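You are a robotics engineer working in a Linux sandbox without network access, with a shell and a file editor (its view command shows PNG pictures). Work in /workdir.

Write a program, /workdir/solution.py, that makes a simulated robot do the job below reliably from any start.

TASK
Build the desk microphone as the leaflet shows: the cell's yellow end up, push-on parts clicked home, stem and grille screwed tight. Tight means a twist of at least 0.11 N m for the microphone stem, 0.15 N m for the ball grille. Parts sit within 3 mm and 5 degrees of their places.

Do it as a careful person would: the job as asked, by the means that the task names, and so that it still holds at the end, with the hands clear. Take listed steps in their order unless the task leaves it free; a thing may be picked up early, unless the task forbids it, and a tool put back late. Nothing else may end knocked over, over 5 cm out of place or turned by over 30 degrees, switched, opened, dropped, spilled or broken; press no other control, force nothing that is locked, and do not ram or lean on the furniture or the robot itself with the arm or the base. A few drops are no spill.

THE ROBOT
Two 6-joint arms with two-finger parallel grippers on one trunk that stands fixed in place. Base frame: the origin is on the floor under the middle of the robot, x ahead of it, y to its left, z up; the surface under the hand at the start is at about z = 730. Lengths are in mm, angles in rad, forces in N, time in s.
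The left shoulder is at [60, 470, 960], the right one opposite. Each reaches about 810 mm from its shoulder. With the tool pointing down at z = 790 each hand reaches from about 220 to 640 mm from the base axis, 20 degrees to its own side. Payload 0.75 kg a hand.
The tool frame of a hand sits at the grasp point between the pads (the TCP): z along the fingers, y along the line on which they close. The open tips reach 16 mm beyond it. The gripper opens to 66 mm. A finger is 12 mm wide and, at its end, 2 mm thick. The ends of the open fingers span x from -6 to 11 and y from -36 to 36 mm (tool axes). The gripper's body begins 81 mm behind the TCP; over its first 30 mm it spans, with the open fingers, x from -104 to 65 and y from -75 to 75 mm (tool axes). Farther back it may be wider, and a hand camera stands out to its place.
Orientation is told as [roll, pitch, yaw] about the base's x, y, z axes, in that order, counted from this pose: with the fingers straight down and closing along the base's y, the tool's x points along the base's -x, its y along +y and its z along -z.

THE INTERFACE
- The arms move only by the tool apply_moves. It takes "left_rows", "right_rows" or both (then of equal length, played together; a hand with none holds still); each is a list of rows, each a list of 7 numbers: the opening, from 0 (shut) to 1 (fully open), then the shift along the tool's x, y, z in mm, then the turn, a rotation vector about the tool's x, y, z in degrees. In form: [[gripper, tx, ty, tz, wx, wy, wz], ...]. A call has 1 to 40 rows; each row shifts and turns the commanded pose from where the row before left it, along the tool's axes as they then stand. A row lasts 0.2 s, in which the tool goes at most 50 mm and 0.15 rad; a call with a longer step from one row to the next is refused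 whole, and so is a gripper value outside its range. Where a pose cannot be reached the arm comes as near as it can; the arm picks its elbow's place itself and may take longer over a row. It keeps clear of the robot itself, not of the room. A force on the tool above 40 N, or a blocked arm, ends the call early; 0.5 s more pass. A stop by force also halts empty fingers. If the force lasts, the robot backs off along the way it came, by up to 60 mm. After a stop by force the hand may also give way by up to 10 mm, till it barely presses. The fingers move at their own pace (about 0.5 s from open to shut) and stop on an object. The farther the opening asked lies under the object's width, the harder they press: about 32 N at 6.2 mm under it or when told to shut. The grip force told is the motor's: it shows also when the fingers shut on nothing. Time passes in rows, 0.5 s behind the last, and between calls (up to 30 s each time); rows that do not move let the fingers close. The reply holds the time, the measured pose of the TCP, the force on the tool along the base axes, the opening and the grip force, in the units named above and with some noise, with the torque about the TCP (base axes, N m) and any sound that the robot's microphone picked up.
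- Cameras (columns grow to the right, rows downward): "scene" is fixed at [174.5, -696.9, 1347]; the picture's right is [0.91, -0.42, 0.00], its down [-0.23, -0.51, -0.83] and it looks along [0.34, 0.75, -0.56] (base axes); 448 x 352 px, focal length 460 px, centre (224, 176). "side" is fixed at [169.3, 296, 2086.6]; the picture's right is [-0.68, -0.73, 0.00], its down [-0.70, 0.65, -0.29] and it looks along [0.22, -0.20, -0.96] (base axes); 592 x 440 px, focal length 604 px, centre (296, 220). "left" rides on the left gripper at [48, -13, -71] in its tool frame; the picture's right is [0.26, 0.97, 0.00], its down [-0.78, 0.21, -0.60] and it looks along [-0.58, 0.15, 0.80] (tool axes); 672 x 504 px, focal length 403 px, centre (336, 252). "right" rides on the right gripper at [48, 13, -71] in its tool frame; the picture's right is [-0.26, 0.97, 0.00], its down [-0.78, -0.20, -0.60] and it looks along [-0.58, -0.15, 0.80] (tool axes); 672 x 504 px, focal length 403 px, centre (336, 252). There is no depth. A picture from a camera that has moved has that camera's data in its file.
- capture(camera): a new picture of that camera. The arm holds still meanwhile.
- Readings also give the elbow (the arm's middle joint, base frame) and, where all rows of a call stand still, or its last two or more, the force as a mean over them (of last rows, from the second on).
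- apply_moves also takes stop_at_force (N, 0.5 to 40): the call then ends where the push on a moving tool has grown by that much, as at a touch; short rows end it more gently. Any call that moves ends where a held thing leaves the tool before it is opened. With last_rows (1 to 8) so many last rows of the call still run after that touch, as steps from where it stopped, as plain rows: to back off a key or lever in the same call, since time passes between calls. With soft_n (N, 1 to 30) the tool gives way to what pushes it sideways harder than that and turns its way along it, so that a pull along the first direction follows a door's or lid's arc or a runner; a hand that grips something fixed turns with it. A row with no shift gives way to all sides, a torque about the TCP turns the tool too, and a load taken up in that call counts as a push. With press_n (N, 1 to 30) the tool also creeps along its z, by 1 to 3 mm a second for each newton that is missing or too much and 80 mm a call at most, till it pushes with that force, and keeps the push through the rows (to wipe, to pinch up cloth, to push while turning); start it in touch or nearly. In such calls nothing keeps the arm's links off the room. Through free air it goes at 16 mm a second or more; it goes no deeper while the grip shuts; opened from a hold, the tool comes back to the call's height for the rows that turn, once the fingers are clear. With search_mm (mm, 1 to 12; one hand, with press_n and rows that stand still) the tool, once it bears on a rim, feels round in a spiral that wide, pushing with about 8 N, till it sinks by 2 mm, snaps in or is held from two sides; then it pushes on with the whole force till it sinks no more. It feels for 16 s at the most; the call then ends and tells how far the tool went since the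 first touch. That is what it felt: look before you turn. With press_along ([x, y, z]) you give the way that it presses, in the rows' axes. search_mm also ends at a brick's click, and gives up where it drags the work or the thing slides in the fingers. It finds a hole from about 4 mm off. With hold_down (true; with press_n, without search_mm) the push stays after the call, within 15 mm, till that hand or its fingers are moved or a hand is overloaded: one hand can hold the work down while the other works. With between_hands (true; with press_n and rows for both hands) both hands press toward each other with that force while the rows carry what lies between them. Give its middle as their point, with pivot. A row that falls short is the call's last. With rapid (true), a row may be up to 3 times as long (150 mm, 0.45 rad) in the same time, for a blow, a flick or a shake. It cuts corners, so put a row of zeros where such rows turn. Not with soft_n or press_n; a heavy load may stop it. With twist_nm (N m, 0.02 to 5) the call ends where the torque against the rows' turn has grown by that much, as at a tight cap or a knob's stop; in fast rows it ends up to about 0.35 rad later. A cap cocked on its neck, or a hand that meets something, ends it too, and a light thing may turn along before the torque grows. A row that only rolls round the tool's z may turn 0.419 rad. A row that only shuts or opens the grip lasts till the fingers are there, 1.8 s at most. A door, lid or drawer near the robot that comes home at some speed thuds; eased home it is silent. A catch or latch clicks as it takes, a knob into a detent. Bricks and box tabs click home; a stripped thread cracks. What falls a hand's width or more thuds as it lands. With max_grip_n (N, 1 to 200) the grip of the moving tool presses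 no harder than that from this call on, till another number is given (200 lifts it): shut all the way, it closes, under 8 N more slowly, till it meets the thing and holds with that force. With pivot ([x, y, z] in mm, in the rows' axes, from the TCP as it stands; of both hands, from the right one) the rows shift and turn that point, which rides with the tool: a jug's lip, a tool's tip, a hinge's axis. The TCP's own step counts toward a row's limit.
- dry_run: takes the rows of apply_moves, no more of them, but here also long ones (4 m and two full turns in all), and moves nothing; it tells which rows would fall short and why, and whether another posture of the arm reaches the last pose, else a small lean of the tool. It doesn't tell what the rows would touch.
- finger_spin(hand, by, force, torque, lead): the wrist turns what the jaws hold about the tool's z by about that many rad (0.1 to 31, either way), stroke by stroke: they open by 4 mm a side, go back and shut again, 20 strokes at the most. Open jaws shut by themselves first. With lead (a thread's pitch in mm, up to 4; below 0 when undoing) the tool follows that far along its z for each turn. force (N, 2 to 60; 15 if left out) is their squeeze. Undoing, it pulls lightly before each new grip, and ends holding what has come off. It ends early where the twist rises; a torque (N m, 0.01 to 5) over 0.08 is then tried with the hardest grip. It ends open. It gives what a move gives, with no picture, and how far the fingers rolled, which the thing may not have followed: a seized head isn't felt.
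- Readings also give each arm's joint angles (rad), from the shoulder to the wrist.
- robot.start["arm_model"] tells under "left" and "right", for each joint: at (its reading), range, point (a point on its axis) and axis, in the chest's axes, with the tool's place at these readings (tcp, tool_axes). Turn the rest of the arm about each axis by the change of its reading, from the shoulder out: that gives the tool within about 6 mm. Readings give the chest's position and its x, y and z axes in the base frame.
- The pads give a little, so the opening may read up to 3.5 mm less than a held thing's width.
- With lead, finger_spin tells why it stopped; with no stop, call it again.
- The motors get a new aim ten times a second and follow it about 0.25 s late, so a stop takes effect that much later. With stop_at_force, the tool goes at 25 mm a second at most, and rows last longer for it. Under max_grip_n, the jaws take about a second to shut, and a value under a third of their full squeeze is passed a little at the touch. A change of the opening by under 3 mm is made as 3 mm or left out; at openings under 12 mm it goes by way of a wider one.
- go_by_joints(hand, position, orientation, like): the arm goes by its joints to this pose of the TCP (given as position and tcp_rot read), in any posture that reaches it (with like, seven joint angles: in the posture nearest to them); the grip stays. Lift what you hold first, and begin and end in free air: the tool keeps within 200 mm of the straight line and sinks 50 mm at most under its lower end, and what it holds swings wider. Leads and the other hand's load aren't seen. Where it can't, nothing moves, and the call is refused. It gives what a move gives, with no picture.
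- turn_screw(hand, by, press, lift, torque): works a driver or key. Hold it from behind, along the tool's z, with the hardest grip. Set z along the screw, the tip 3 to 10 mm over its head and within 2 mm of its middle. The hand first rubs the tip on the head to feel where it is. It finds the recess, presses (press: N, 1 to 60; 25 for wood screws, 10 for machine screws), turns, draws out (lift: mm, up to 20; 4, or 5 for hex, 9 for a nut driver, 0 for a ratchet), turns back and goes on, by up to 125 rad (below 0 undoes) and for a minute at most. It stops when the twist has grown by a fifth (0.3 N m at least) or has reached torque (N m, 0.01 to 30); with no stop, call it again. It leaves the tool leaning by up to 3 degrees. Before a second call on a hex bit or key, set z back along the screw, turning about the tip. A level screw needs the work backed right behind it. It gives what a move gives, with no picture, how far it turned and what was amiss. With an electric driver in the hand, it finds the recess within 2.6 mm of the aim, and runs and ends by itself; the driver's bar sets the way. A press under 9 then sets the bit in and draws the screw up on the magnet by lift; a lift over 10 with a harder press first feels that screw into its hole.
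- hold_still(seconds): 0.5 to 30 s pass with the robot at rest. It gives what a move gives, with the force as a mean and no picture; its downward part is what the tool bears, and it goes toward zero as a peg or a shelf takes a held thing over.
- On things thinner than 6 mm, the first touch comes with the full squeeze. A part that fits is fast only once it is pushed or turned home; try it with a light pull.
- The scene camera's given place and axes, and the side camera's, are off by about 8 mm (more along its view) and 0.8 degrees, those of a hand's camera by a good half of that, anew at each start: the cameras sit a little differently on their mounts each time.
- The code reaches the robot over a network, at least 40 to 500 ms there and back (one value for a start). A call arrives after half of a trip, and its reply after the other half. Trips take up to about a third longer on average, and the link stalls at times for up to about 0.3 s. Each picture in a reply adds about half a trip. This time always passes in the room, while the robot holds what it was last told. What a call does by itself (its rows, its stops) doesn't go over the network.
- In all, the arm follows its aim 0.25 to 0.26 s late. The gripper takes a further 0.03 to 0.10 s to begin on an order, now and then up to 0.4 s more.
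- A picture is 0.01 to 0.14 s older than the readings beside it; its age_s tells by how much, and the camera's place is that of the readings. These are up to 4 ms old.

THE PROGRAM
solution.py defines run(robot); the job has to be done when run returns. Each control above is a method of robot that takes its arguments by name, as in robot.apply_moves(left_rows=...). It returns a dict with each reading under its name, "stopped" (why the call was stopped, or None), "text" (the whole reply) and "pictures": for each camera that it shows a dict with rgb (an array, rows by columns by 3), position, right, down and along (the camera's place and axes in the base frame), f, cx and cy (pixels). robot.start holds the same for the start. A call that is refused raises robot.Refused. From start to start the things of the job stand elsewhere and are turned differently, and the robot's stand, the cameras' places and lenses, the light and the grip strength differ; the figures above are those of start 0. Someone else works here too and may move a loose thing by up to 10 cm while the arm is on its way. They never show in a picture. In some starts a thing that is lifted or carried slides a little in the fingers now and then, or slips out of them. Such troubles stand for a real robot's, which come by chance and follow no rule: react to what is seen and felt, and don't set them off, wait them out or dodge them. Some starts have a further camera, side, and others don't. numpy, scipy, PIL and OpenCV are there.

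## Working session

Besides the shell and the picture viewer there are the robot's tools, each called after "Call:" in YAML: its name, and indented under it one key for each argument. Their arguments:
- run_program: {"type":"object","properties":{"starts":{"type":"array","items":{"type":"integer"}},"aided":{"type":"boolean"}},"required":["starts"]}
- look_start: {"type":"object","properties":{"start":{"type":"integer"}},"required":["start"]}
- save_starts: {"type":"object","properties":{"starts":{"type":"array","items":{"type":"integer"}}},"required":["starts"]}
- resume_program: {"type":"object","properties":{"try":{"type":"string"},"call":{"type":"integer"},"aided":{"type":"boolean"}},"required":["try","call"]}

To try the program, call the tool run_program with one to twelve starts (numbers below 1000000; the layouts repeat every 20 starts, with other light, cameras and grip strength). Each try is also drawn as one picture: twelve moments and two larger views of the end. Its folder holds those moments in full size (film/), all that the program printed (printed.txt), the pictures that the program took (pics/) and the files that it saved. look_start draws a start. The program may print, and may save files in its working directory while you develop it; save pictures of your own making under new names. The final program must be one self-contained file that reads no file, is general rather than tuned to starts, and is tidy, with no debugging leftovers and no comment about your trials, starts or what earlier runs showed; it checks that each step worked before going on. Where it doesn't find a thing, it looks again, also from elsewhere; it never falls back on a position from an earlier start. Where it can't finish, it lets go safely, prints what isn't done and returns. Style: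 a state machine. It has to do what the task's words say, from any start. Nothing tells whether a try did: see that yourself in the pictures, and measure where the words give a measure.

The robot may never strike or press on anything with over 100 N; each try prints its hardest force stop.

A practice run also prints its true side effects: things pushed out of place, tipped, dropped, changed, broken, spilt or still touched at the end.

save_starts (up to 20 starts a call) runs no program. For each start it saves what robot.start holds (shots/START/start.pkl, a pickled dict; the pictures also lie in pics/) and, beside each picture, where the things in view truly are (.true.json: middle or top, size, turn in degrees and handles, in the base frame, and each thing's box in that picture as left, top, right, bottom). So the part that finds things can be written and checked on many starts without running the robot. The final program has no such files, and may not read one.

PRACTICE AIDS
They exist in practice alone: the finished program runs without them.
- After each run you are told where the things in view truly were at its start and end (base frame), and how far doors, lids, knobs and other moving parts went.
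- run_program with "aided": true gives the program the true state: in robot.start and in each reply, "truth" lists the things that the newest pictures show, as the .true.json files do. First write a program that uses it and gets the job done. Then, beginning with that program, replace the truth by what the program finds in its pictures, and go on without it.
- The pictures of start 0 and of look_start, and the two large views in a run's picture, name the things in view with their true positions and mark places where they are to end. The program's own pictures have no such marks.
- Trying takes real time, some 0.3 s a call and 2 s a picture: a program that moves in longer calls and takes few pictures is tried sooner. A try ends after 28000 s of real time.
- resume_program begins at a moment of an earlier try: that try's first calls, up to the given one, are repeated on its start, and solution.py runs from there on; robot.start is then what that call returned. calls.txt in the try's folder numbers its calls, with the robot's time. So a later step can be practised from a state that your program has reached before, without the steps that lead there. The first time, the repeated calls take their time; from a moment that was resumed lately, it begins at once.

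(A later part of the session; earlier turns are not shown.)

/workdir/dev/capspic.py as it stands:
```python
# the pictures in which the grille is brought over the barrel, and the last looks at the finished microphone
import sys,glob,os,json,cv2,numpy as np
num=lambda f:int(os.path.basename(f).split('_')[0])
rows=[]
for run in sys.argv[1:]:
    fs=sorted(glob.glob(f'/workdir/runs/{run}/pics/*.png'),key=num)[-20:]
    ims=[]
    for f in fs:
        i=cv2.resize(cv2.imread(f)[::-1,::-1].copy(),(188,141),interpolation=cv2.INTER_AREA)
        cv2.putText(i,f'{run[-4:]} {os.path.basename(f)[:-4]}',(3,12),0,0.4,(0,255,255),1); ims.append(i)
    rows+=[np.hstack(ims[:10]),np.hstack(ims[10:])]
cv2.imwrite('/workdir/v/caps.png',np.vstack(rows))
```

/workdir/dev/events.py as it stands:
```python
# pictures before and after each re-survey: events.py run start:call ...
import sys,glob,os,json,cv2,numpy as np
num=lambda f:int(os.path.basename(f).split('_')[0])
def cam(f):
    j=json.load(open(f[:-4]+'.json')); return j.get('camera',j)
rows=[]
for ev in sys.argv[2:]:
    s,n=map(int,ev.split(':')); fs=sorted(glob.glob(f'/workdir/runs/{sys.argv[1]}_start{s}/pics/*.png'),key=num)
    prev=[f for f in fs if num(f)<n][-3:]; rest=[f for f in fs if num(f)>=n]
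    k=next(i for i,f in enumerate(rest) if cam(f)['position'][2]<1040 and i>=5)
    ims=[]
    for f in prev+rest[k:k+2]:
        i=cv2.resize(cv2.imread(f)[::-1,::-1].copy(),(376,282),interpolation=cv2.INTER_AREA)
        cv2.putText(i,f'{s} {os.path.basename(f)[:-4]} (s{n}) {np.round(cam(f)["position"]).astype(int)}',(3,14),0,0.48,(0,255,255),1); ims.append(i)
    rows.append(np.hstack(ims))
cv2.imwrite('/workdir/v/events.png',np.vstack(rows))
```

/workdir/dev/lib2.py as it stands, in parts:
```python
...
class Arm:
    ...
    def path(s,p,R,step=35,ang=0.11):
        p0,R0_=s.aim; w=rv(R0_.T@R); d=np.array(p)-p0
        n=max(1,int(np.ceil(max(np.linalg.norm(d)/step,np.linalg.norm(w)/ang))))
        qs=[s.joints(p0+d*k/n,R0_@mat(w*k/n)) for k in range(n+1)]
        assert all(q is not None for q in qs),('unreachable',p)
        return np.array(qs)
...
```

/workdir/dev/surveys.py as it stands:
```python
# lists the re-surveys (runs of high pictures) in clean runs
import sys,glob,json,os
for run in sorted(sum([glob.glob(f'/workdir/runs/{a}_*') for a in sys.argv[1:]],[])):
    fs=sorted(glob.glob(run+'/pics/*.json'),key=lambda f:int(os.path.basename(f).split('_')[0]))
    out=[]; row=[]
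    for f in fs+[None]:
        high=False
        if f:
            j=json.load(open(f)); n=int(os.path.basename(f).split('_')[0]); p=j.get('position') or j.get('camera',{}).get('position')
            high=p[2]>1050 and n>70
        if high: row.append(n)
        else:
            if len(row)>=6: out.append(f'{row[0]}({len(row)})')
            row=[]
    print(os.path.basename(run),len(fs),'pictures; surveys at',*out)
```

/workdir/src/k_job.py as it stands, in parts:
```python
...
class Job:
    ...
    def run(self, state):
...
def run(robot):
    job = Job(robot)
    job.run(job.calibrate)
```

View /workdir/v/caps.png

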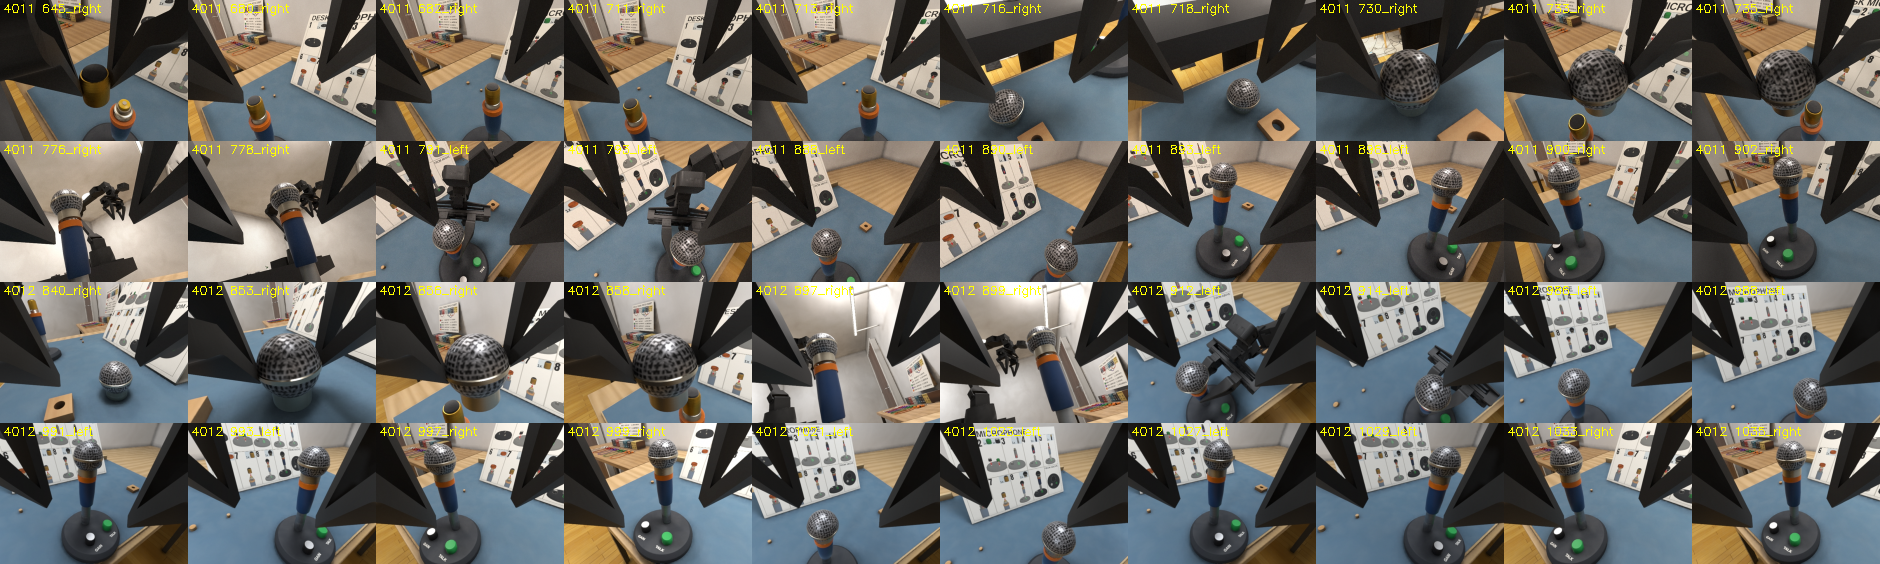

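Call:
run_program:
  starts: [5000,5002,5003,5004,5005,5006,5009,5015,5017,5018,5021,5050]

```text
start 5000: the program ran to its end; ended at 1394 s after 850 calls; force stops 0; side effects: none; picture: runs/074_start5000/film.png
truly, at the start (base frame, mm): microphone cell middle [504.0, -329.0, 765.0], turned 100.0 degrees; channel colour ring middle [367.0, -157.0, 745.0], turned 122.0 degrees; gain wheel knob middle [432.0, 282.0, 748.0], turned -44.0 degrees; talk button cap middle [339.0, 24.0, 748.0], turned -111.0 degrees; microphone stem middle [364.0, 361.0, 750.0], turned 39.0 degrees; microphone barrel middle [356.0, 130.0, 756.0], turned 9.0 degrees; ball grille middle [572.0, -218.0, 768.0], turned -110.0 degrees; microphone capsule middle [393.0, -57.0, 753.0], turned 159.0 degrees; microphone base middle [473.0, 50.0, 758.0], turned -90.0 degrees; microphone work board middle [528.0, 50.0, 750.0], turned -90.0 degrees; microphone leaflet middle [692.0, 50.0, 873.0], turned -90.0 degrees
truly, at the end (base frame, mm): microphone cell middle [354.0, 65.0, 893.0], turned -153.0 degrees; channel colour ring middle [355.0, 66.0, 889.0], turned -153.0 degrees; gain wheel knob middle [302.0, 78.0, 774.0], turned 16.0 degrees; talk button cap middle [319.0, 25.0, 773.0], turned 115.0 degrees; microphone stem middle [354.0, 65.0, 800.0], turned 16.0 degrees; microphone barrel middle [354.0, 65.0, 868.0], turned 107.0 degrees; ball grille middle [354.0, 65.0, 922.0], turned -135.0 degrees; microphone capsule middle [354.0, 65.0, 918.0], turned -130.0 degrees
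The microphone is built.

start 5002: the program ran to its end; ended at 1197 s after 878 calls; force stops 0; side effects: none; picture: runs/074_start5002/film.png
truly, at the start (base frame, mm): microphone cell middle [324.0, -19.0, 765.0], turned -107.0 degrees; channel colour ring middle [319.0, -293.0, 745.0], turned -103.0 degrees; gain wheel knob middle [525.0, 195.0, 748.0], turned 148.0 degrees; talk button cap middle [409.0, 322.0, 748.0], turned 71.0 degrees; microphone stem middle [305.0, 279.0, 750.0], turned -114.0 degrees; microphone barrel middle [400.0, 250.0, 756.0], turned -81.0 degrees; ball grille middle [543.0, -322.0, 768.0], turned 130.0 degrees; microphone capsule middle [464.0, -160.0, 753.0], turned -147.0 degrees; microphone base middle [423.0, -50.0, 758.0], turned -90.0 degrees; microphone work board middle [478.0, -50.0, 750.0], turned -90.0 degrees; microphone leaflet middle [642.0, -50.0, 873.0], turned -90.0 degrees
truly, at the end (base frame, mm): microphone cell middle [302.0, 42.0, 894.0], turned 109.0 degrees; channel colour ring middle [302.0, 42.0, 890.0], turned 69.0 degrees; gain wheel knob middle [249.0, 48.0, 774.0], turned -3.0 degrees; talk button cap middle [272.0, -2.0, 773.0], turned -111.0 degrees; microphone stem middle [303.0, 42.0, 800.0], turned 62.0 degrees; microphone barrel middle [302.0, 42.0, 868.0], turned 59.0 degrees; ball grille middle [302.0, 41.0, 922.0], turned 114.0 degrees; microphone capsule middle [302.0, 41.0, 918.0], turned -154.0 degrees
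The microphone is built.

start 5003: the program ran to its end; ended at 1453 s after 1003 calls; force stops 0; side effects: none; picture: runs/074_start5003/film.png
truly, at the start (base frame, mm): microphone cell middle [360.0, -150.0, 765.0], turned 176.0 degrees; channel colour ring middle [468.0, -262.0, 745.0], turned 94.0 degrees; gain wheel knob middle [487.0, 57.0, 748.0], turned -53.0 degrees; talk button cap middle [364.0, -74.0, 748.0], turned 66.0 degrees; microphone stem middle [353.0, 307.0, 750.0], turned -121.0 degrees; microphone barrel middle [442.0, 128.0, 756.0], turned 8.0 degrees; ball grille middle [556.0, -270.0, 768.0], turned 96.0 degrees; microphone capsule middle [510.0, -390.0, 753.0], turned -26.0 degrees; microphone base middle [473.0, -50.0, 758.0], turned -90.0 degrees; microphone work board middle [528.0, -50.0, 750.0], turned -90.0 degrees; microphone leaflet middle [692.0, -50.0, 873.0], turned -90.0 degrees
truly, at the end (base frame, mm): microphone cell middle [359.0, 51.0, 894.0], turned -54.0 degrees; channel colour ring middle [358.0, 52.0, 890.0], turned 2.0 degrees; gain wheel knob middle [305.0, 61.0, 774.0], turned -139.0 degrees; talk button cap middle [325.0, 8.0, 773.0], turned 126.0 degrees; microphone stem middle [358.0, 51.0, 800.0], turned 48.0 degrees; microphone barrel middle [358.0, 51.0, 869.0], turned -54.0 degrees; ball grille middle [358.0, 52.0, 923.0], turned -175.0 degrees; microphone capsule middle [358.0, 52.0, 919.0], turned -12.0 degrees
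The microphone is built.

start 5004: the program ran to its end; ended at 1141 s after 847 calls; force stops 0; side effects: none; picture: runs/074_start5004/film.png
truly, at the start (base frame, mm): microphone cell middle [467.0, 22.0, 765.0], turned -75.0 degrees; channel colour ring middle [387.0, -350.0, 745.0], turned 45.0 degrees; gain wheel knob middle [451.0, 276.0, 748.0], turned 14.0 degrees; talk button cap middle [457.0, 225.0, 748.0], turned 69.0 degrees; microphone stem middle [420.0, 82.0, 750.0], turned 119.0 degrees; microphone barrel middle [321.0, 233.0, 756.0], turned 45.0 degrees; ball grille middle [431.0, -449.0, 768.0], turned -85.0 degrees; microphone capsule middle [291.0, -384.0, 753.0], turned 120.0 degrees; microphone base middle [423.0, -100.0, 758.0], turned -90.0 degrees; microphone work board middle [478.0, -100.0, 750.0], turned -90.0 degrees; microphone leaflet middle [642.0, -100.0, 873.0], turned -90.0 degrees
truly, at the end (base frame, mm): microphone cell middle [301.0, 43.0, 893.0], turned -55.0 degrees; channel colour ring middle [301.0, 44.0, 889.0], turned -42.0 degrees; gain wheel knob middle [264.0, 3.0, 774.0], turned -14.0 degrees; talk button cap middle [318.0, -8.0, 773.0], turned 114.0 degrees; microphone stem middle [301.0, 43.0, 800.0], turned 93.0 degrees; microphone barrel middle [301.0, 43.0, 868.0], turned -95.0 degrees; ball grille middle [301.0, 42.0, 922.0], turned -98.0 degrees; microphone capsule middle [301.0, 43.0, 918.0], turned -29.0 degrees
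The microphone is built.

start 5005: the program ran to its end; ended at 1341 s after 840 calls; force stops 0; side effects: none; picture: runs/074_start5005/film.png
truly, at the start (base frame, mm): microphone cell middle [315.0, -240.0, 765.0], turned 123.0 degrees; channel colour ring middle [496.0, -143.0, 745.0], turned -10.0 degrees; gain wheel knob middle [401.0, 316.0, 748.0], turned 76.0 degrees; talk button cap middle [350.0, -128.0, 748.0], turned -48.0 degrees; microphone stem middle [352.0, 328.0, 750.0], turned 140.0 degrees; microphone barrel middle [321.0, 139.0, 756.0], turned -126.0 degrees; ball grille middle [466.0, -317.0, 768.0], turned -21.0 degrees; microphone capsule middle [416.0, -125.0, 753.0], turned -9.0 degrees; microphone base middle [423.0, 0.0, 758.0], turned -90.0 degrees; microphone work board middle [478.0, 0.0, 750.0], turned -90.0 degrees; microphone leaflet middle [642.0, 0.0, 873.0], turned -90.0 degrees
truly, at the end (base frame, mm): microphone cell middle [308.0, 45.0, 893.0], turned -90.0 degrees; channel colour ring middle [308.0, 45.0, 890.0], turned 47.0 degrees; gain wheel knob middle [259.0, 66.0, 774.0], turned 3.0 degrees; talk button cap middle [266.0, 11.0, 773.0], turned -16.0 degrees; microphone stem middle [308.0, 44.0, 800.0], turned -110.0 degrees; microphone barrel middle [308.0, 45.0, 868.0], turned -14.0 degrees; ball grille middle [308.0, 45.0, 922.0], turned 88.0 degrees; microphone capsule middle [308.0, 45.0, 918.0], turned 65.0 degrees
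The microphone is built.

start 5006: the program ran to its end; ended at 1464 s after 879 calls; force stops 0; side effects: none; picture: runs/074_start5006/film.png
truly, at the start (base frame, mm): microphone cell middle [458.0, -102.0, 765.0], turned 99.0 degrees; channel colour ring middle [382.0, -187.0, 745.0], turned 142.0 degrees; gain wheel knob middle [457.0, 441.0, 748.0], turned 125.0 degrees; talk button cap middle [564.0, 356.0, 748.0], turned -31.0 degrees; microphone stem middle [440.0, 348.0, 750.0], turned -59.0 degrees; microphone barrel middle [516.0, 258.0, 756.0], turned -11.0 degrees; ball grille middle [531.0, -271.0, 768.0], turned 171.0 degrees; microphone capsule middle [554.0, -118.0, 753.0], turned -31.0 degrees; microphone base middle [473.0, 100.0, 758.0], turned -90.0 degrees; microphone work board middle [528.0, 100.0, 750.0], turned -90.0 degrees; microphone leaflet middle [692.0, 100.0, 873.0], turned -90.0 degrees
truly, at the end (base frame, mm): microphone cell middle [357.0, 74.0, 894.0], turned -151.0 degrees; channel colour ring middle [356.0, 74.0, 890.0], turned -63.0 degrees; gain wheel knob middle [307.0, 93.0, 774.0], turned 123.0 degrees; talk button cap middle [317.0, 38.0, 773.0], turned -83.0 degrees; microphone stem middle [357.0, 73.0, 800.0], turned 1.0 degrees; microphone barrel middle [357.0, 73.0, 869.0], turned -31.0 degrees; ball grille middle [357.0, 73.0, 923.0], turned 175.0 degrees; microphone capsule middle [357.0, 73.0, 919.0], turned 79.0 degrees
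The microphone is built.

start 5009: the program ran to its end; ended at 1089 s after 889 calls; force stops 0; side effects: none; picture: runs/074_start5009/film.png
truly, at the start (base frame, mm): microphone cell middle [374.0, -396.0, 765.0], turned 154.0 degrees; channel colour ring middle [428.0, -196.0, 745.0], turned 57.0 degrees; gain wheel knob middle [549.0, 72.0, 748.0], turned -37.0 degrees; talk button cap middle [414.0, 215.0, 748.0], turned 132.0 degrees; microphone stem middle [486.0, 113.0, 750.0], turned -166.0 degrees; microphone barrel middle [374.0, 290.0, 756.0], turned 49.0 degrees; ball grille middle [554.0, -313.0, 768.0], turned -136.0 degrees; microphone capsule middle [488.0, 50.0, 753.0], turned 174.0 degrees; microphone base middle [473.0, -50.0, 758.0], turned -90.0 degrees; microphone work board middle [528.0, -50.0, 750.0], turned -90.0 degrees
truly, at the end (base frame, mm): microphone cell middle [343.0, 89.0, 893.0], turned -36.0 degrees; channel colour ring middle [342.0, 89.0, 889.0], turned -178.0 degrees; gain wheel knob middle [306.0, 50.0, 774.0], turned -99.0 degrees; talk button cap middle [361.0, 38.0, 773.0], turned 86.0 degrees; microphone stem middle [343.0, 89.0, 800.0], turned 59.0 degrees; microphone barrel middle [343.0, 89.0, 868.0], turned 67.0 degrees; ball grille middle [343.0, 89.0, 922.0], turned -43.0 degrees; microphone capsule middle [343.0, 89.0, 918.0], turned -74.0 degrees
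The microphone is built.

start 5015: the program ran to its end; ended at 1328 s after 941 calls; force stops 0; side effects: none; picture: runs/074_start5015/film.png
truly, at the start (base frame, mm): microphone cell middle [391.0, -63.0, 765.0], turned -9.0 degrees; channel colour ring middle [496.0, -256.0, 745.0], turned 39.0 degrees; gain wheel knob middle [363.0, 224.0, 748.0], turned 18.0 degrees; talk button cap middle [469.0, 198.0, 748.0], turned -93.0 degrees; microphone stem middle [411.0, 252.0, 750.0], turned 177.0 degrees; microphone barrel middle [521.0, 384.0, 756.0], turned 38.0 degrees; ball grille middle [310.0, 47.0, 768.0], turned -165.0 degrees; microphone capsule middle [385.0, -216.0, 753.0], turned -46.0 degrees; microphone base middle [423.0, 100.0, 758.0], turned -90.0 degrees; microphone work board middle [478.0, 100.0, 750.0], turned -90.0 degrees; microphone leaflet middle [642.0, 100.0, 873.0], turned -90.0 degrees
truly, at the end (base frame, mm): microphone cell middle [300.0, 38.0, 893.0], turned 49.0 degrees; channel colour ring middle [300.0, 38.0, 889.0], turned 154.0 degrees; gain wheel knob middle [254.0, 65.0, 774.0], turned 108.0 degrees; talk button cap middle [254.0, 9.0, 773.0], turned -138.0 degrees; microphone stem middle [300.0, 37.0, 800.0], turned 56.0 degrees; microphone barrel middle [300.0, 37.0, 868.0], turned 139.0 degrees; ball grille middle [300.0, 37.0, 922.0], turned -128.0 degrees; microphone capsule middle [300.0, 37.0, 918.0], turned 79.0 degrees
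The microphone is built.

start 5017: the program ran to its end; ended at 1282 s after 974 calls; force stops 0; side effects: none; picture: runs/074_start5017/film.png
truly, at the start (base frame, mm): microphone cell middle [335.0, 12.0, 765.0], turned 163.0 degrees; channel colour ring middle [501.0, -388.0, 745.0], turned -66.0 degrees; gain wheel knob middle [526.0, 166.0, 748.0], turned -60.0 degrees; talk button cap middle [317.0, -81.0, 748.0], turned 135.0 degrees; microphone stem middle [447.0, 238.0, 750.0], turned 39.0 degrees; microphone barrel middle [413.0, 169.0, 756.0], turned -43.0 degrees; ball grille middle [375.0, -224.0, 768.0], turned -100.0 degrees; microphone capsule middle [299.0, -39.0, 753.0], turned -105.0 degrees; microphone base middle [423.0, -100.0, 758.0], turned -90.0 degrees; microphone work board middle [478.0, -100.0, 750.0], turned -90.0 degrees; microphone leaflet middle [642.0, -100.0, 873.0], turned -90.0 degrees
truly, at the end (base frame, mm): microphone cell middle [307.0, 39.0, 893.0], turned 148.0 degrees; channel colour ring middle [306.0, 39.0, 890.0], turned 81.0 degrees; gain wheel knob middle [273.0, -4.0, 774.0], turned -105.0 degrees; talk button cap middle [329.0, -11.0, 773.0], turned -44.0 degrees; microphone stem middle [307.0, 38.0, 800.0], turned 8.0 degrees; microphone barrel middle [307.0, 38.0, 868.0], turned 36.0 degrees; ball grille middle [308.0, 39.0, 922.0], turned -28.0 degrees; microphone capsule middle [308.0, 39.0, 918.0], turned -141.0 degrees
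The microphone is built.

start 5018: the program ran to its end; ended at 1364 s after 899 calls; force stops 0; side effects: none; picture: runs/074_start5018/film.png
truly, at the start (base frame, mm): microphone cell middle [361.0, -104.0, 765.0], turned -111.0 degrees; channel colour ring middle [483.0, -188.0, 745.0], turned -72.0 degrees; gain wheel knob middle [344.0, 238.0, 748.0], turned 5.0 degrees; talk button cap middle [419.0, 227.0, 748.0], turned -32.0 degrees; microphone stem middle [464.0, 298.0, 750.0], turned -66.0 degrees; microphone barrel middle [296.0, 318.0, 756.0], turned -127.0 degrees; ball grille middle [373.0, -174.0, 768.0], turned -101.0 degrees; microphone capsule middle [346.0, -68.0, 753.0], turned 178.0 degrees; microphone base middle [373.0, 100.0, 758.0], turned -90.0 degrees; microphone work board middle [428.0, 100.0, 750.0], turned -90.0 degrees; microphone leaflet middle [592.0, 100.0, 873.0], turned -90.0 degrees
truly, at the end (base frame, mm): microphone cell middle [279.0, 42.0, 893.0], turned -146.0 degrees; channel colour ring middle [279.0, 42.0, 890.0], turned -85.0 degrees; gain wheel knob middle [243.0, 80.0, 774.0], turned 6.0 degrees; talk button cap middle [227.0, 26.0, 773.0], turned -88.0 degrees; microphone stem middle [279.0, 40.0, 800.0], turned 52.0 degrees; microphone barrel middle [279.0, 41.0, 868.0], turned 65.0 degrees; ball grille middle [279.0, 42.0, 922.0], turned -6.0 degrees; microphone capsule middle [279.0, 42.0, 918.0], turned 74.0 degrees
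The microphone is built.

start 5021: the program ran to its end; ended at 1162 s after 874 calls; force stops 0; side effects: none; picture: runs/074_start5021/film.png
truly, at the start (base frame, mm): microphone cell middle [501.0, -209.0, 765.0], turned -35.0 degrees; channel colour ring middle [339.0, -434.0, 745.0], turned 14.0 degrees; gain wheel knob middle [424.0, 266.0, 748.0], turned -56.0 degrees; talk button cap middle [378.0, 150.0, 748.0], turned 151.0 degrees; microphone stem middle [535.0, 208.0, 750.0], turned -117.0 degrees; microphone barrel middle [303.0, 257.0, 756.0], turned -4.0 degrees; ball grille middle [315.0, -235.0, 768.0], turned -74.0 degrees; microphone capsule middle [293.0, -88.0, 753.0], turned 138.0 degrees; microphone base middle [423.0, -100.0, 758.0], turned -90.0 degrees; microphone work board middle [478.0, -100.0, 750.0], turned -90.0 degrees; microphone leaflet middle [642.0, -100.0, 873.0], turned -90.0 degrees
truly, at the end (base frame, mm): microphone cell middle [343.0, 61.0, 893.0], turned 60.0 degrees; channel colour ring middle [343.0, 62.0, 889.0], turned -178.0 degrees; gain wheel knob middle [304.0, 24.0, 774.0], turned -162.0 degrees; talk button cap middle [358.0, 9.0, 773.0], turned 151.0 degrees; microphone stem middle [343.0, 61.0, 800.0], turned 23.0 degrees; microphone barrel middle [343.0, 61.0, 868.0], turned 30.0 degrees; ball grille middle [343.0, 61.0, 922.0], turned 36.0 degrees
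The microphone is built.

start 5050: the program ran to its end; ended at 1701 s after 1057 calls; force stops 0; side effects: none; picture: runs/074_start5050/film.png
truly, at the start (base frame, mm): microphone cell middle [291.0, -49.0, 765.0], turned -151.0 degrees; channel colour ring middle [514.0, -197.0, 745.0], turned 98.0 degrees; gain wheel knob middle [508.0, 201.0, 748.0], turned -97.0 degrees; talk button cap middle [388.0, 398.0, 748.0], turned 66.0 degrees; microphone stem middle [525.0, 347.0, 750.0], turned 126.0 degrees; microphone barrel middle [427.0, 472.0, 756.0], turned 171.0 degrees; ball grille middle [351.0, -242.0, 768.0], turned -13.0 degrees; microphone capsule middle [392.0, -59.0, 753.0], turned -141.0 degrees; microphone base middle [423.0, 100.0, 758.0], turned -90.0 degrees; microphone work board middle [478.0, 100.0, 750.0], turned -90.0 degrees; microphone leaflet middle [642.0, 100.0, 873.0], turned -90.0 degrees
truly, at the end (base frame, mm): microphone cell middle [351.0, 65.0, 893.0], turned -79.0 degrees; channel colour ring middle [350.0, 64.0, 890.0], turned -161.0 degrees; gain wheel knob middle [305.0, 90.0, 774.0], turned 53.0 degrees; talk button cap middle [306.0, 34.0, 773.0], turned -68.0 degrees; microphone stem middle [352.0, 64.0, 800.0], turned -13.0 degrees; microphone barrel middle [351.0, 64.0, 868.0], turned -161.0 degrees; ball grille middle [351.0, 65.0, 922.0], turned 127.0 degrees
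The microphone is built.
```

```bash
cd /workdir && python dev/cellpic.py 074 && cp v/a.png v/cells074.png && python dev/capspic.py 074_start5021 074_start5050 && python dev/surveys.py 074 | tee /tmp/s74.txt && python - <<'EOF'
import re,subprocess,shutil
ev=[]
for l in open('/tmp/s74.txt'):
    s=l.split()[0].split('start')[1]
    ev+=[f'{s}:{n}' for n in re.findall(r'(\d+)\(',l)]
print(ev)
for k in range(0,len(ev),5):
    subprocess.run(['python','dev/events.py','074',*ev[k:k+5]]); shutil.copy('v/events.png',f'v/events{k//5}.png')
EOF
```

```text
074_start5000 120 pictures; surveys at
074_start5002 124 pictures; surveys at
074_start5003 136 pictures; surveys at
074_start5004 128 pictures; surveys at 238(10)
074_start5005 118 pictures; surveys at 618(6)
074_start5006 124 pictures; surveys at 143(10)
074_start5009 122 pictures; surveys at 669(6)
074_start5015 133 pictures; surveys at 755(10)
074_start5017 128 pictures; surveys at
074_start5018 126 pictures; surveys at 136(10)
074_start5021 126 pictures; surveys at 101(10)
074_start5050 157 pictures; surveys at 104(10) 651(10)
['5004:238', '5005:618', '5006:143', '5009:669', '5015:755', '5018:136', '5021:101', '5050:104', '5050:651']
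```

View /workdir/v/cells074.png

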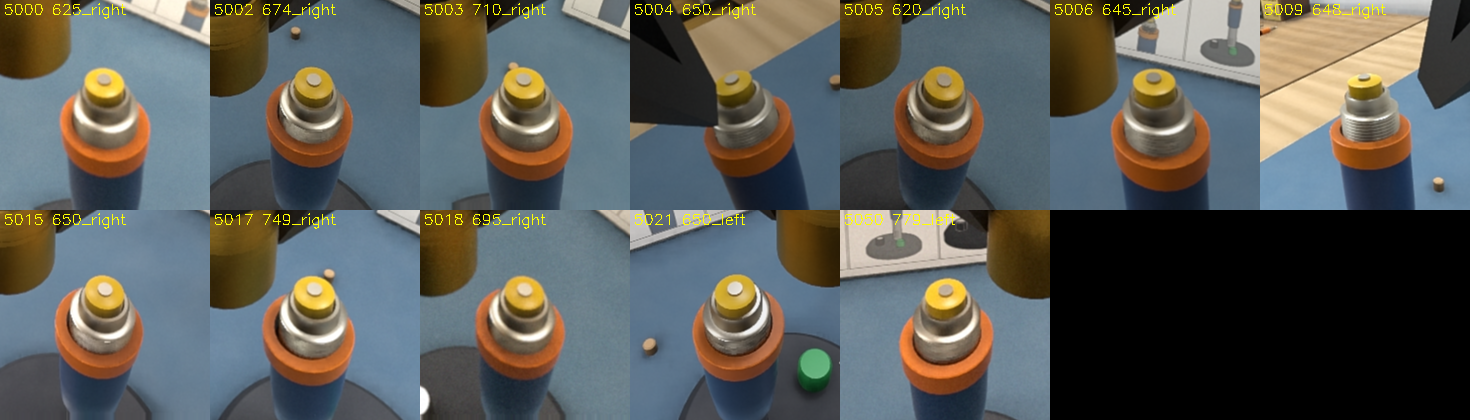

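View /workdir/v/caps.png

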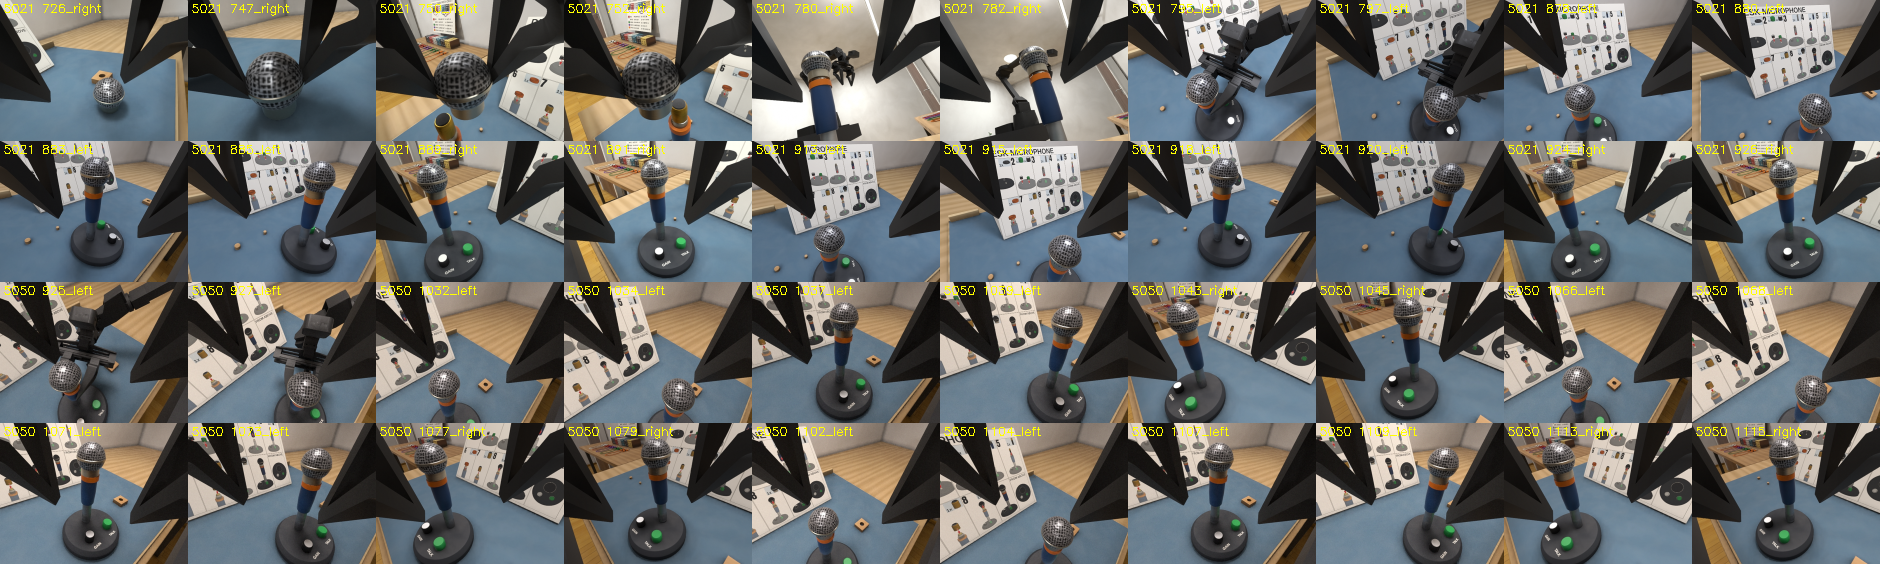

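View /workdir/v/events0.png

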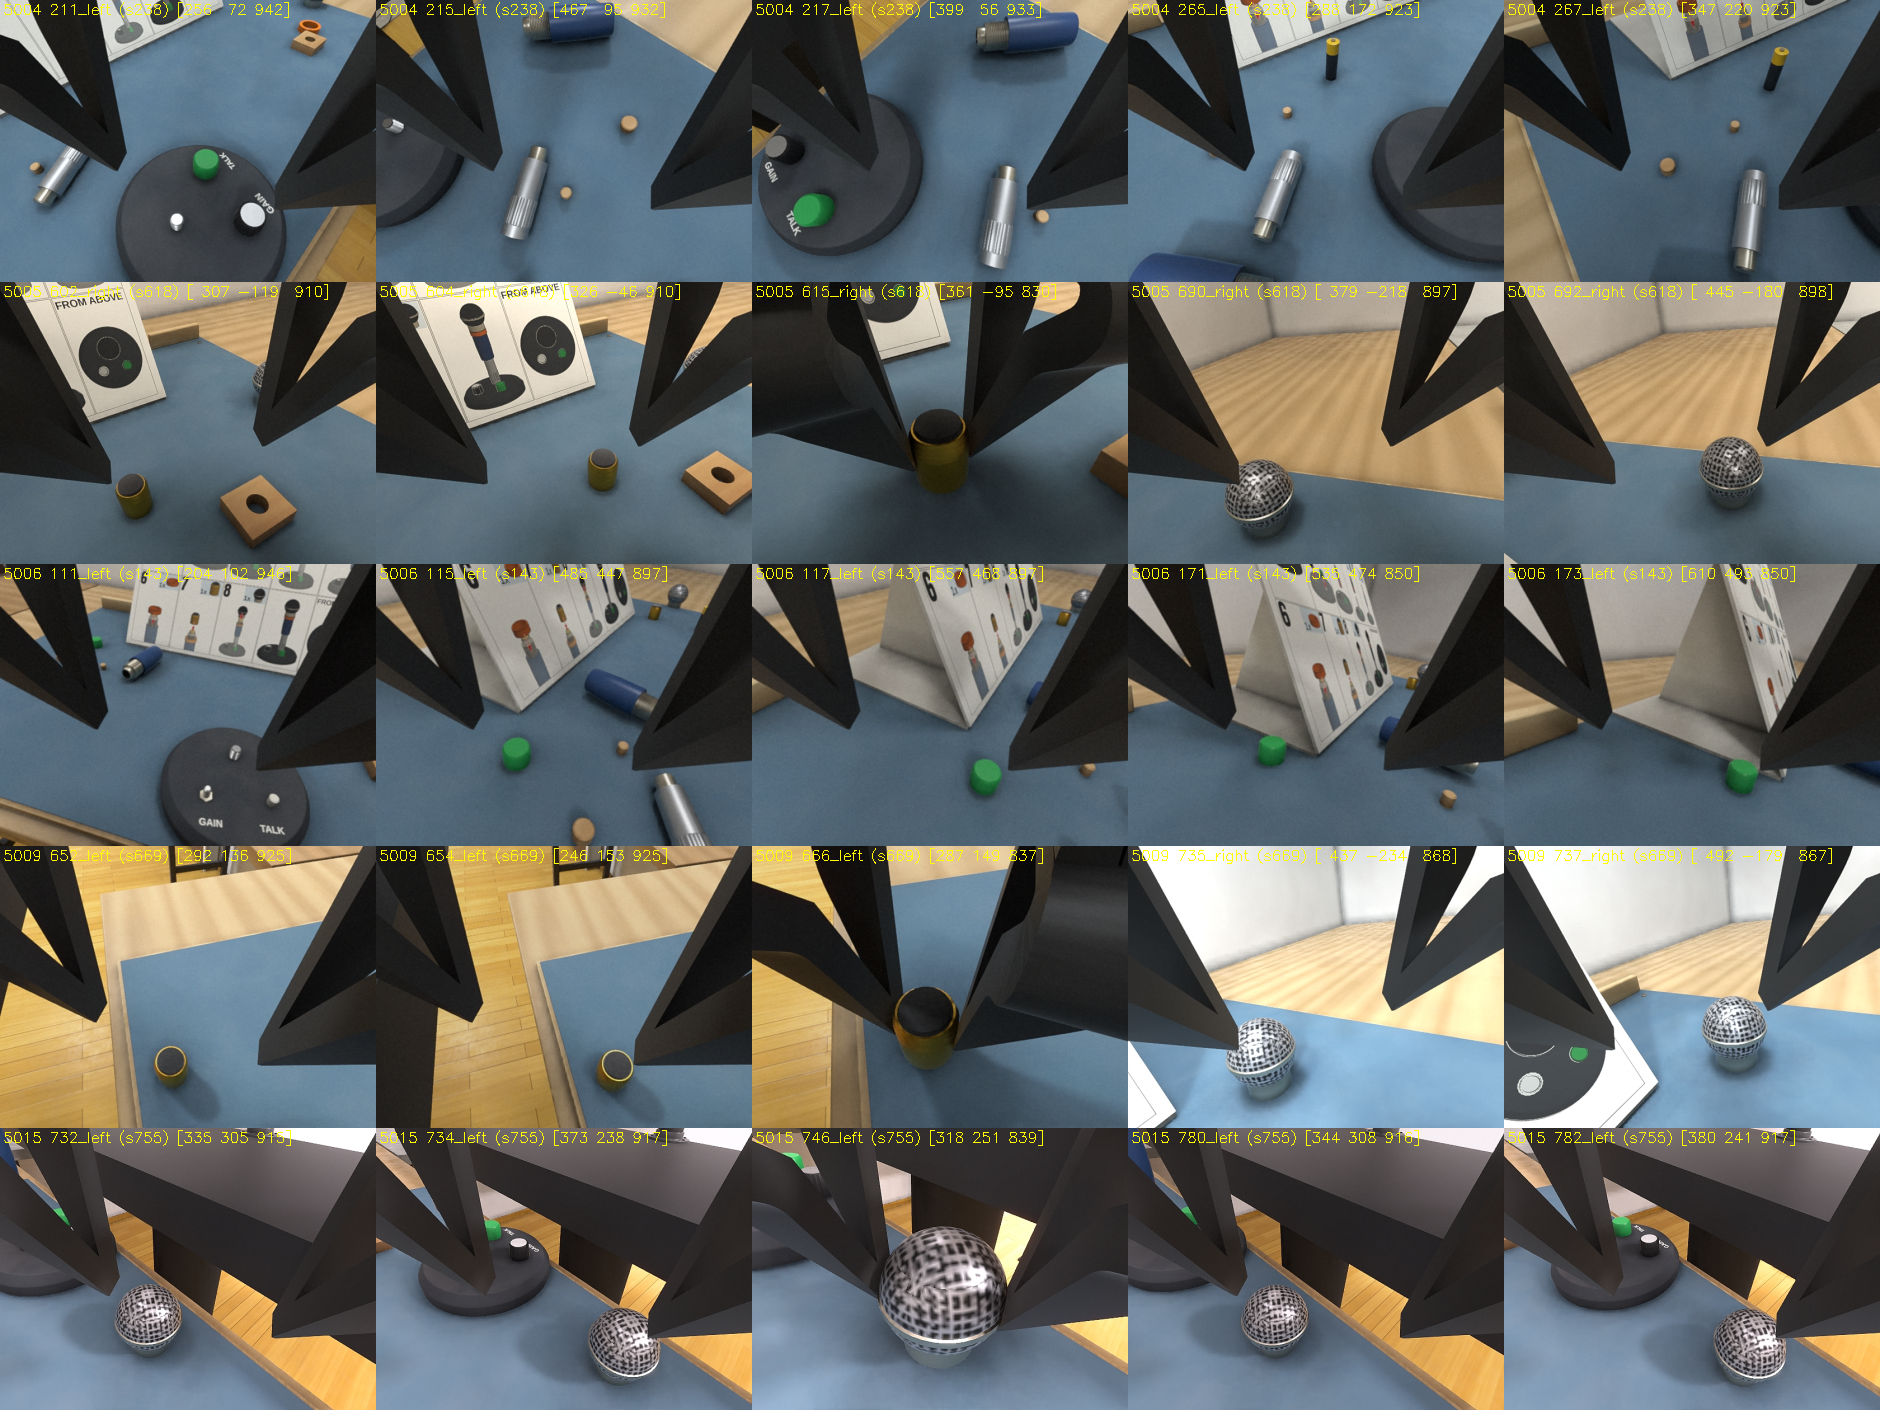

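```bash
cd /workdir && python - <<'EOF'
import glob,os,cv2,numpy as np
num=lambda f:int(os.path.basename(f).split('_')[0])
rows=[]
for run,lo,n in (('074_start5050',770,14),('074_start5005',615,7),('074_start5009',666,7)):
    fs=[f for f in sorted(glob.glob(f'runs/{run}/pics/*.png'),key=num) if num(f)>=lo][:n]
    ims=[]
    for f in fs:
        i=cv2.resize(cv2.imread(f)[::-1,::-1].copy(),(268,201),interpolation=cv2.INTER_AREA)
        cv2.putText(i,f'{run[-4:]} {os.path.basename(f)[:-4]}',(3,14),0,0.5,(0,255,255),1); ims.append(i)
    rows+=[np.hstack(ims[k:k+7]) for k in range(0,n,7)]
cv2.imwrite('v/caps2.png',np.vstack(rows))
EOF
for e in 073_start4010:80:102 073_start4014:273:296 073_start4016:667:679 073_start4030:193:214 073_start4030:727:738 074_start5004:217:239 074_start5006:117:144 074_start5015:746:756; do echo $e; done >/dev/null; head -5 runs/074_start5050/calls.txt; grep -i -c "thud" runs/07[34]_*/calls.txt runs/07[34]_*/printed.txt | grep -v ":0"
```

```text
1 0.9 s apply_moves
2 1.9 s go_by_joints
3 4.6 s apply_moves
4 5.6 s apply_moves
5 6.7 s go_by_joints
```

View /workdir/v/events1.png

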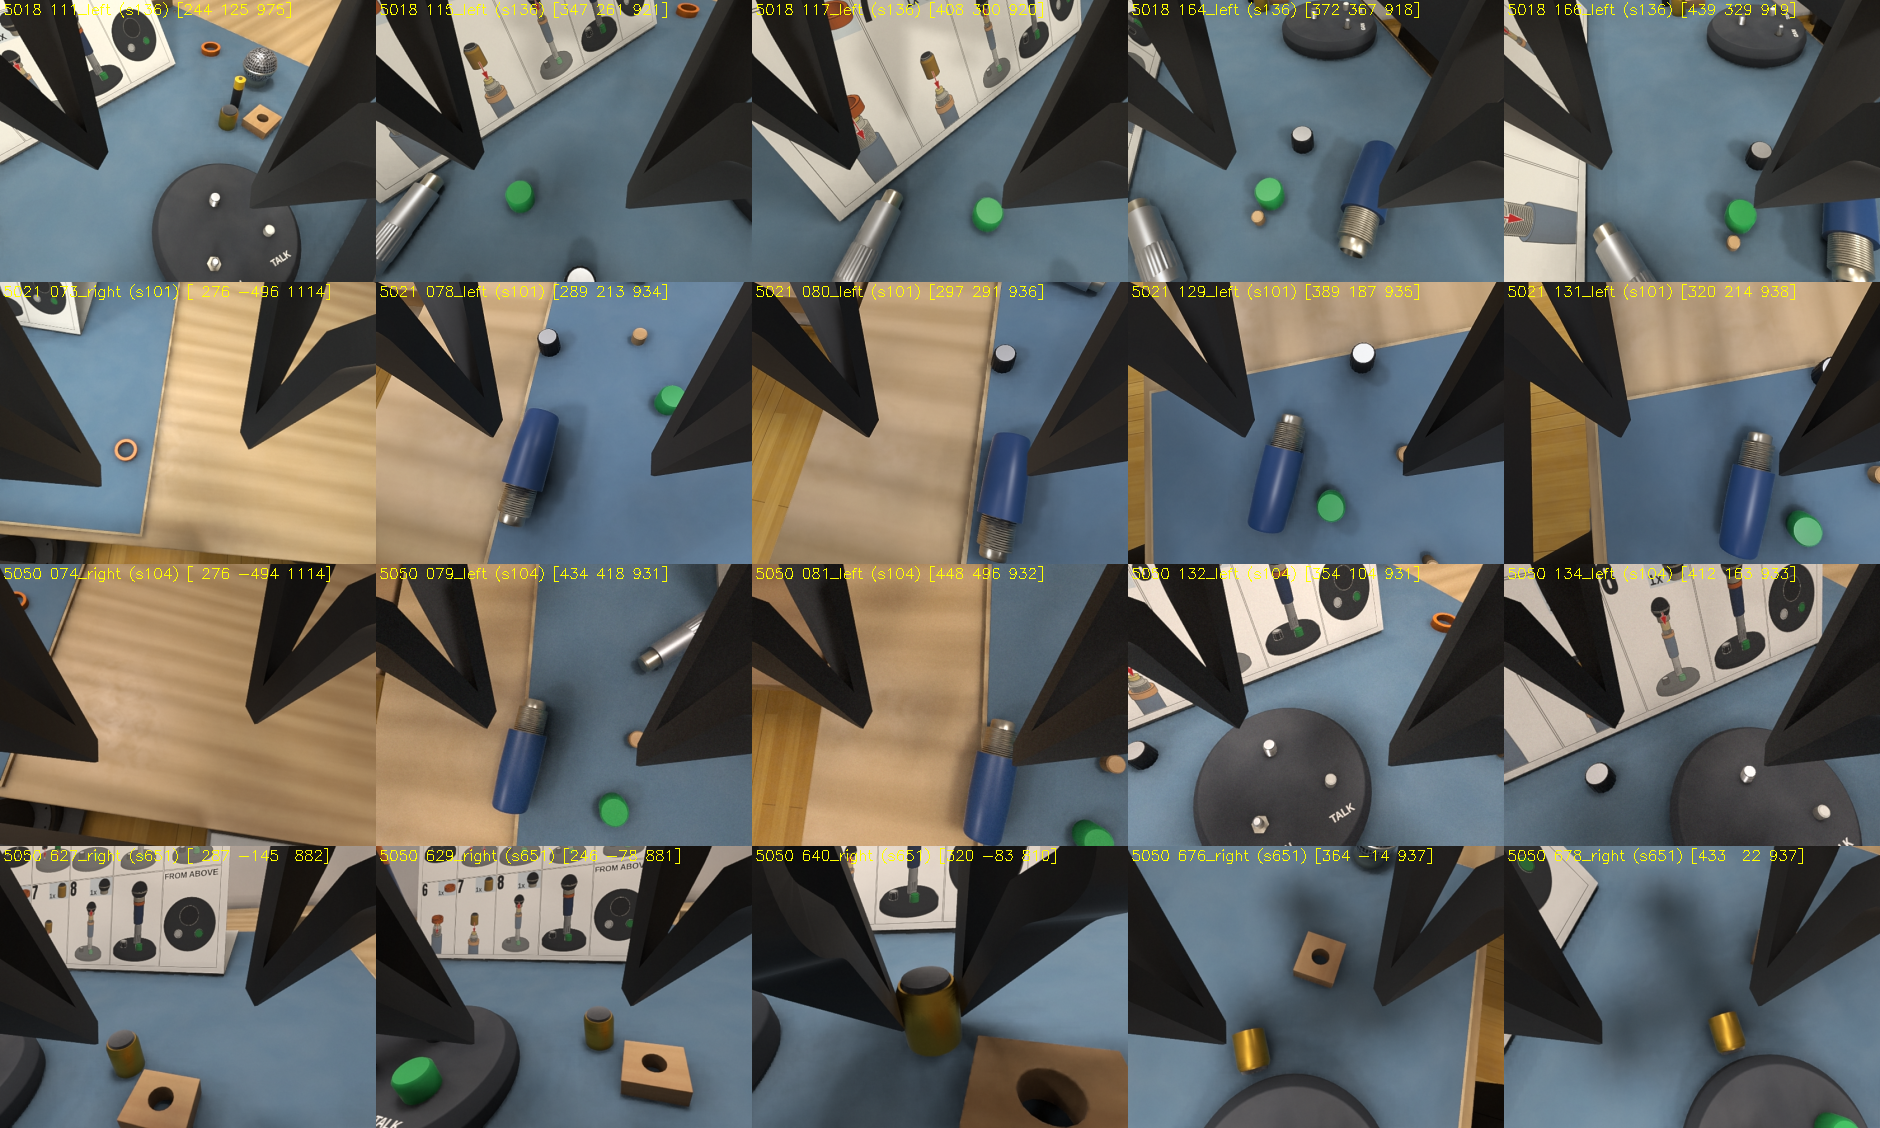

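View /workdir/v/caps2.png

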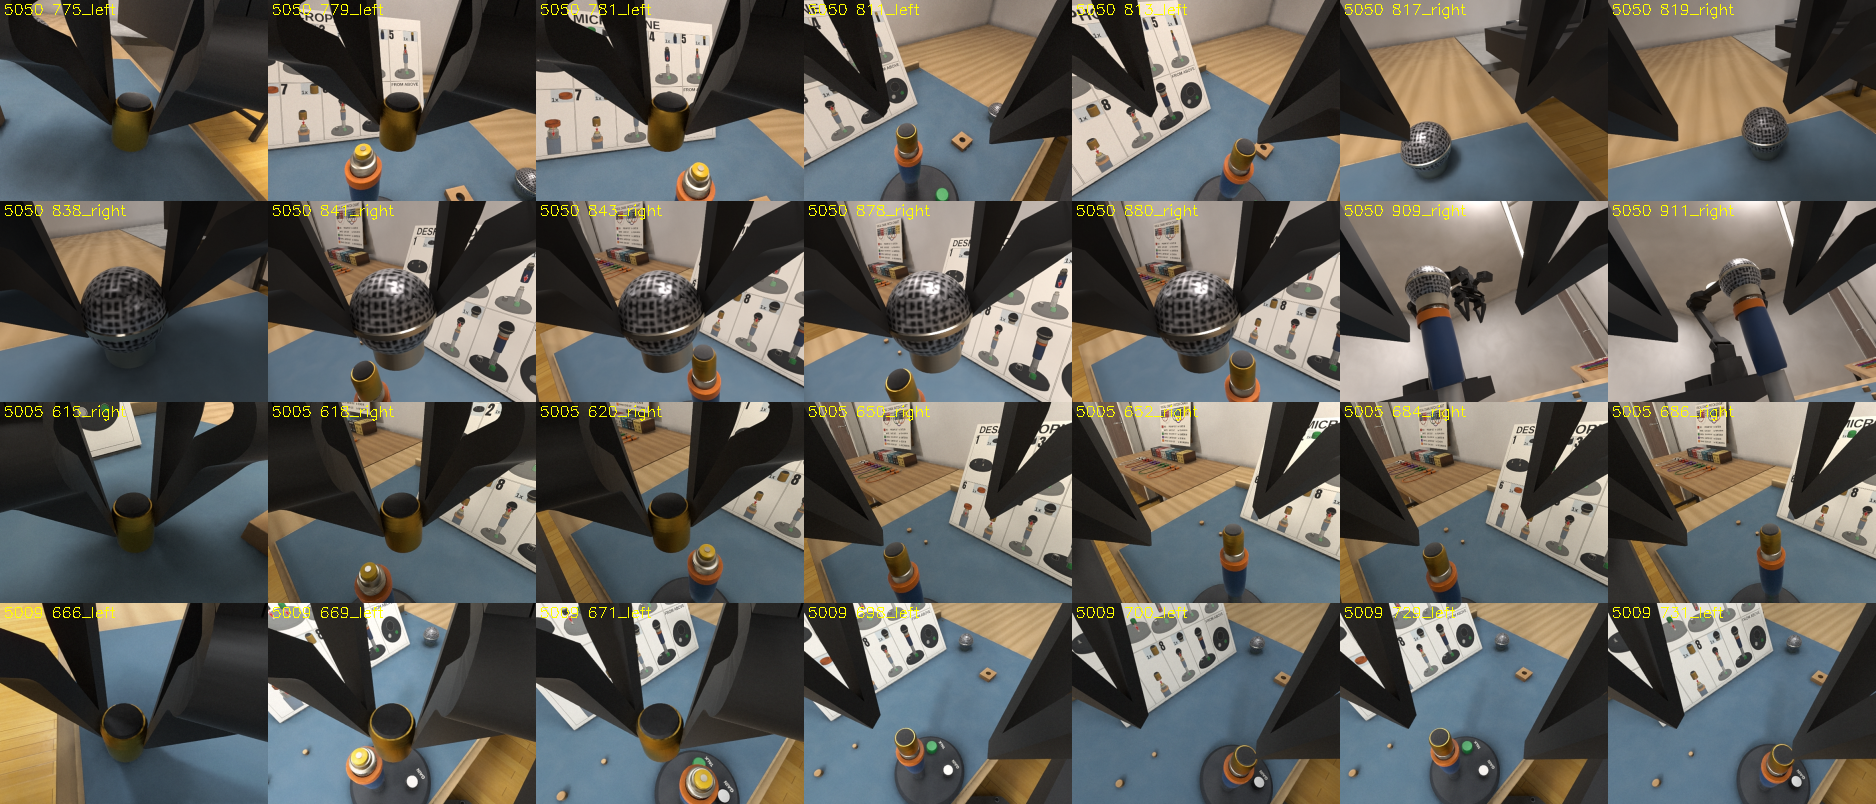

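```bash
cd /workdir && python - <<'EOF'
import glob,os,cv2,numpy as np
num=lambda f:int(os.path.basename(f).split('_')[0])
fs=sorted(glob.glob('runs/074_start5050/pics/*.png'),key=num)
a=[f for f in fs if 40<num(f)<75 and 'left' in f][-2:]; b=[f for f in fs if 104<=num(f)<130 and 'left' in f][-2:]
ims=[]
for f in a+b:
    i=cv2.resize(cv2.imread(f)[::-1,::-1].copy(),(448,336),interpolation=cv2.INTER_AREA)
    cv2.putText(i,os.path.basename(f)[:-4],(3,14),0,0.5,(0,255,255),1); ims.append(i)
cv2.imwrite('v/b5050.png',np.hstack(ims))
EOF
cat src/*.py | md5sum; md5sum solution.py dev/clean_073.py; python -c "import ast;ast.parse(open('solution.py').read());print('parses')"; grep -nE "open\(|pickle|truth|imread|imwrite|json|TODO|DEBUG|print\(|^import|^from" solution.py; grep -niE "#.*(trial|start [0-9]|earlier run|layout)" solution.py; cat runs/07[34]_*/printed.txt | sort | uniq -c
```

```text
b3abfc03a904126bdb4639abcd558250  -
b3abfc03a904126bdb4639abcd558250  solution.py
b3abfc03a904126bdb4639abcd558250  dev/clean_073.py
parses
10:import contextlib
11:import copy
12:import functools
13:import itertools
14:from collections import Counter, namedtuple
16:import cv2
17:import numpy as np
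18:from scipy.ndimage import maximum_filter1d
19:from scipy.optimize import least_squares
20:from scipy.spatial import ConvexHull, cKDTree
21:from scipy.spatial.transform import Rotation
1955:        print("The microphone is built.")
1976:        print(f"Stopped because {reason}. Not done: {', '.join(name for name in PARTS if name not in self.done)}.")
     24 The microphone is built.
```

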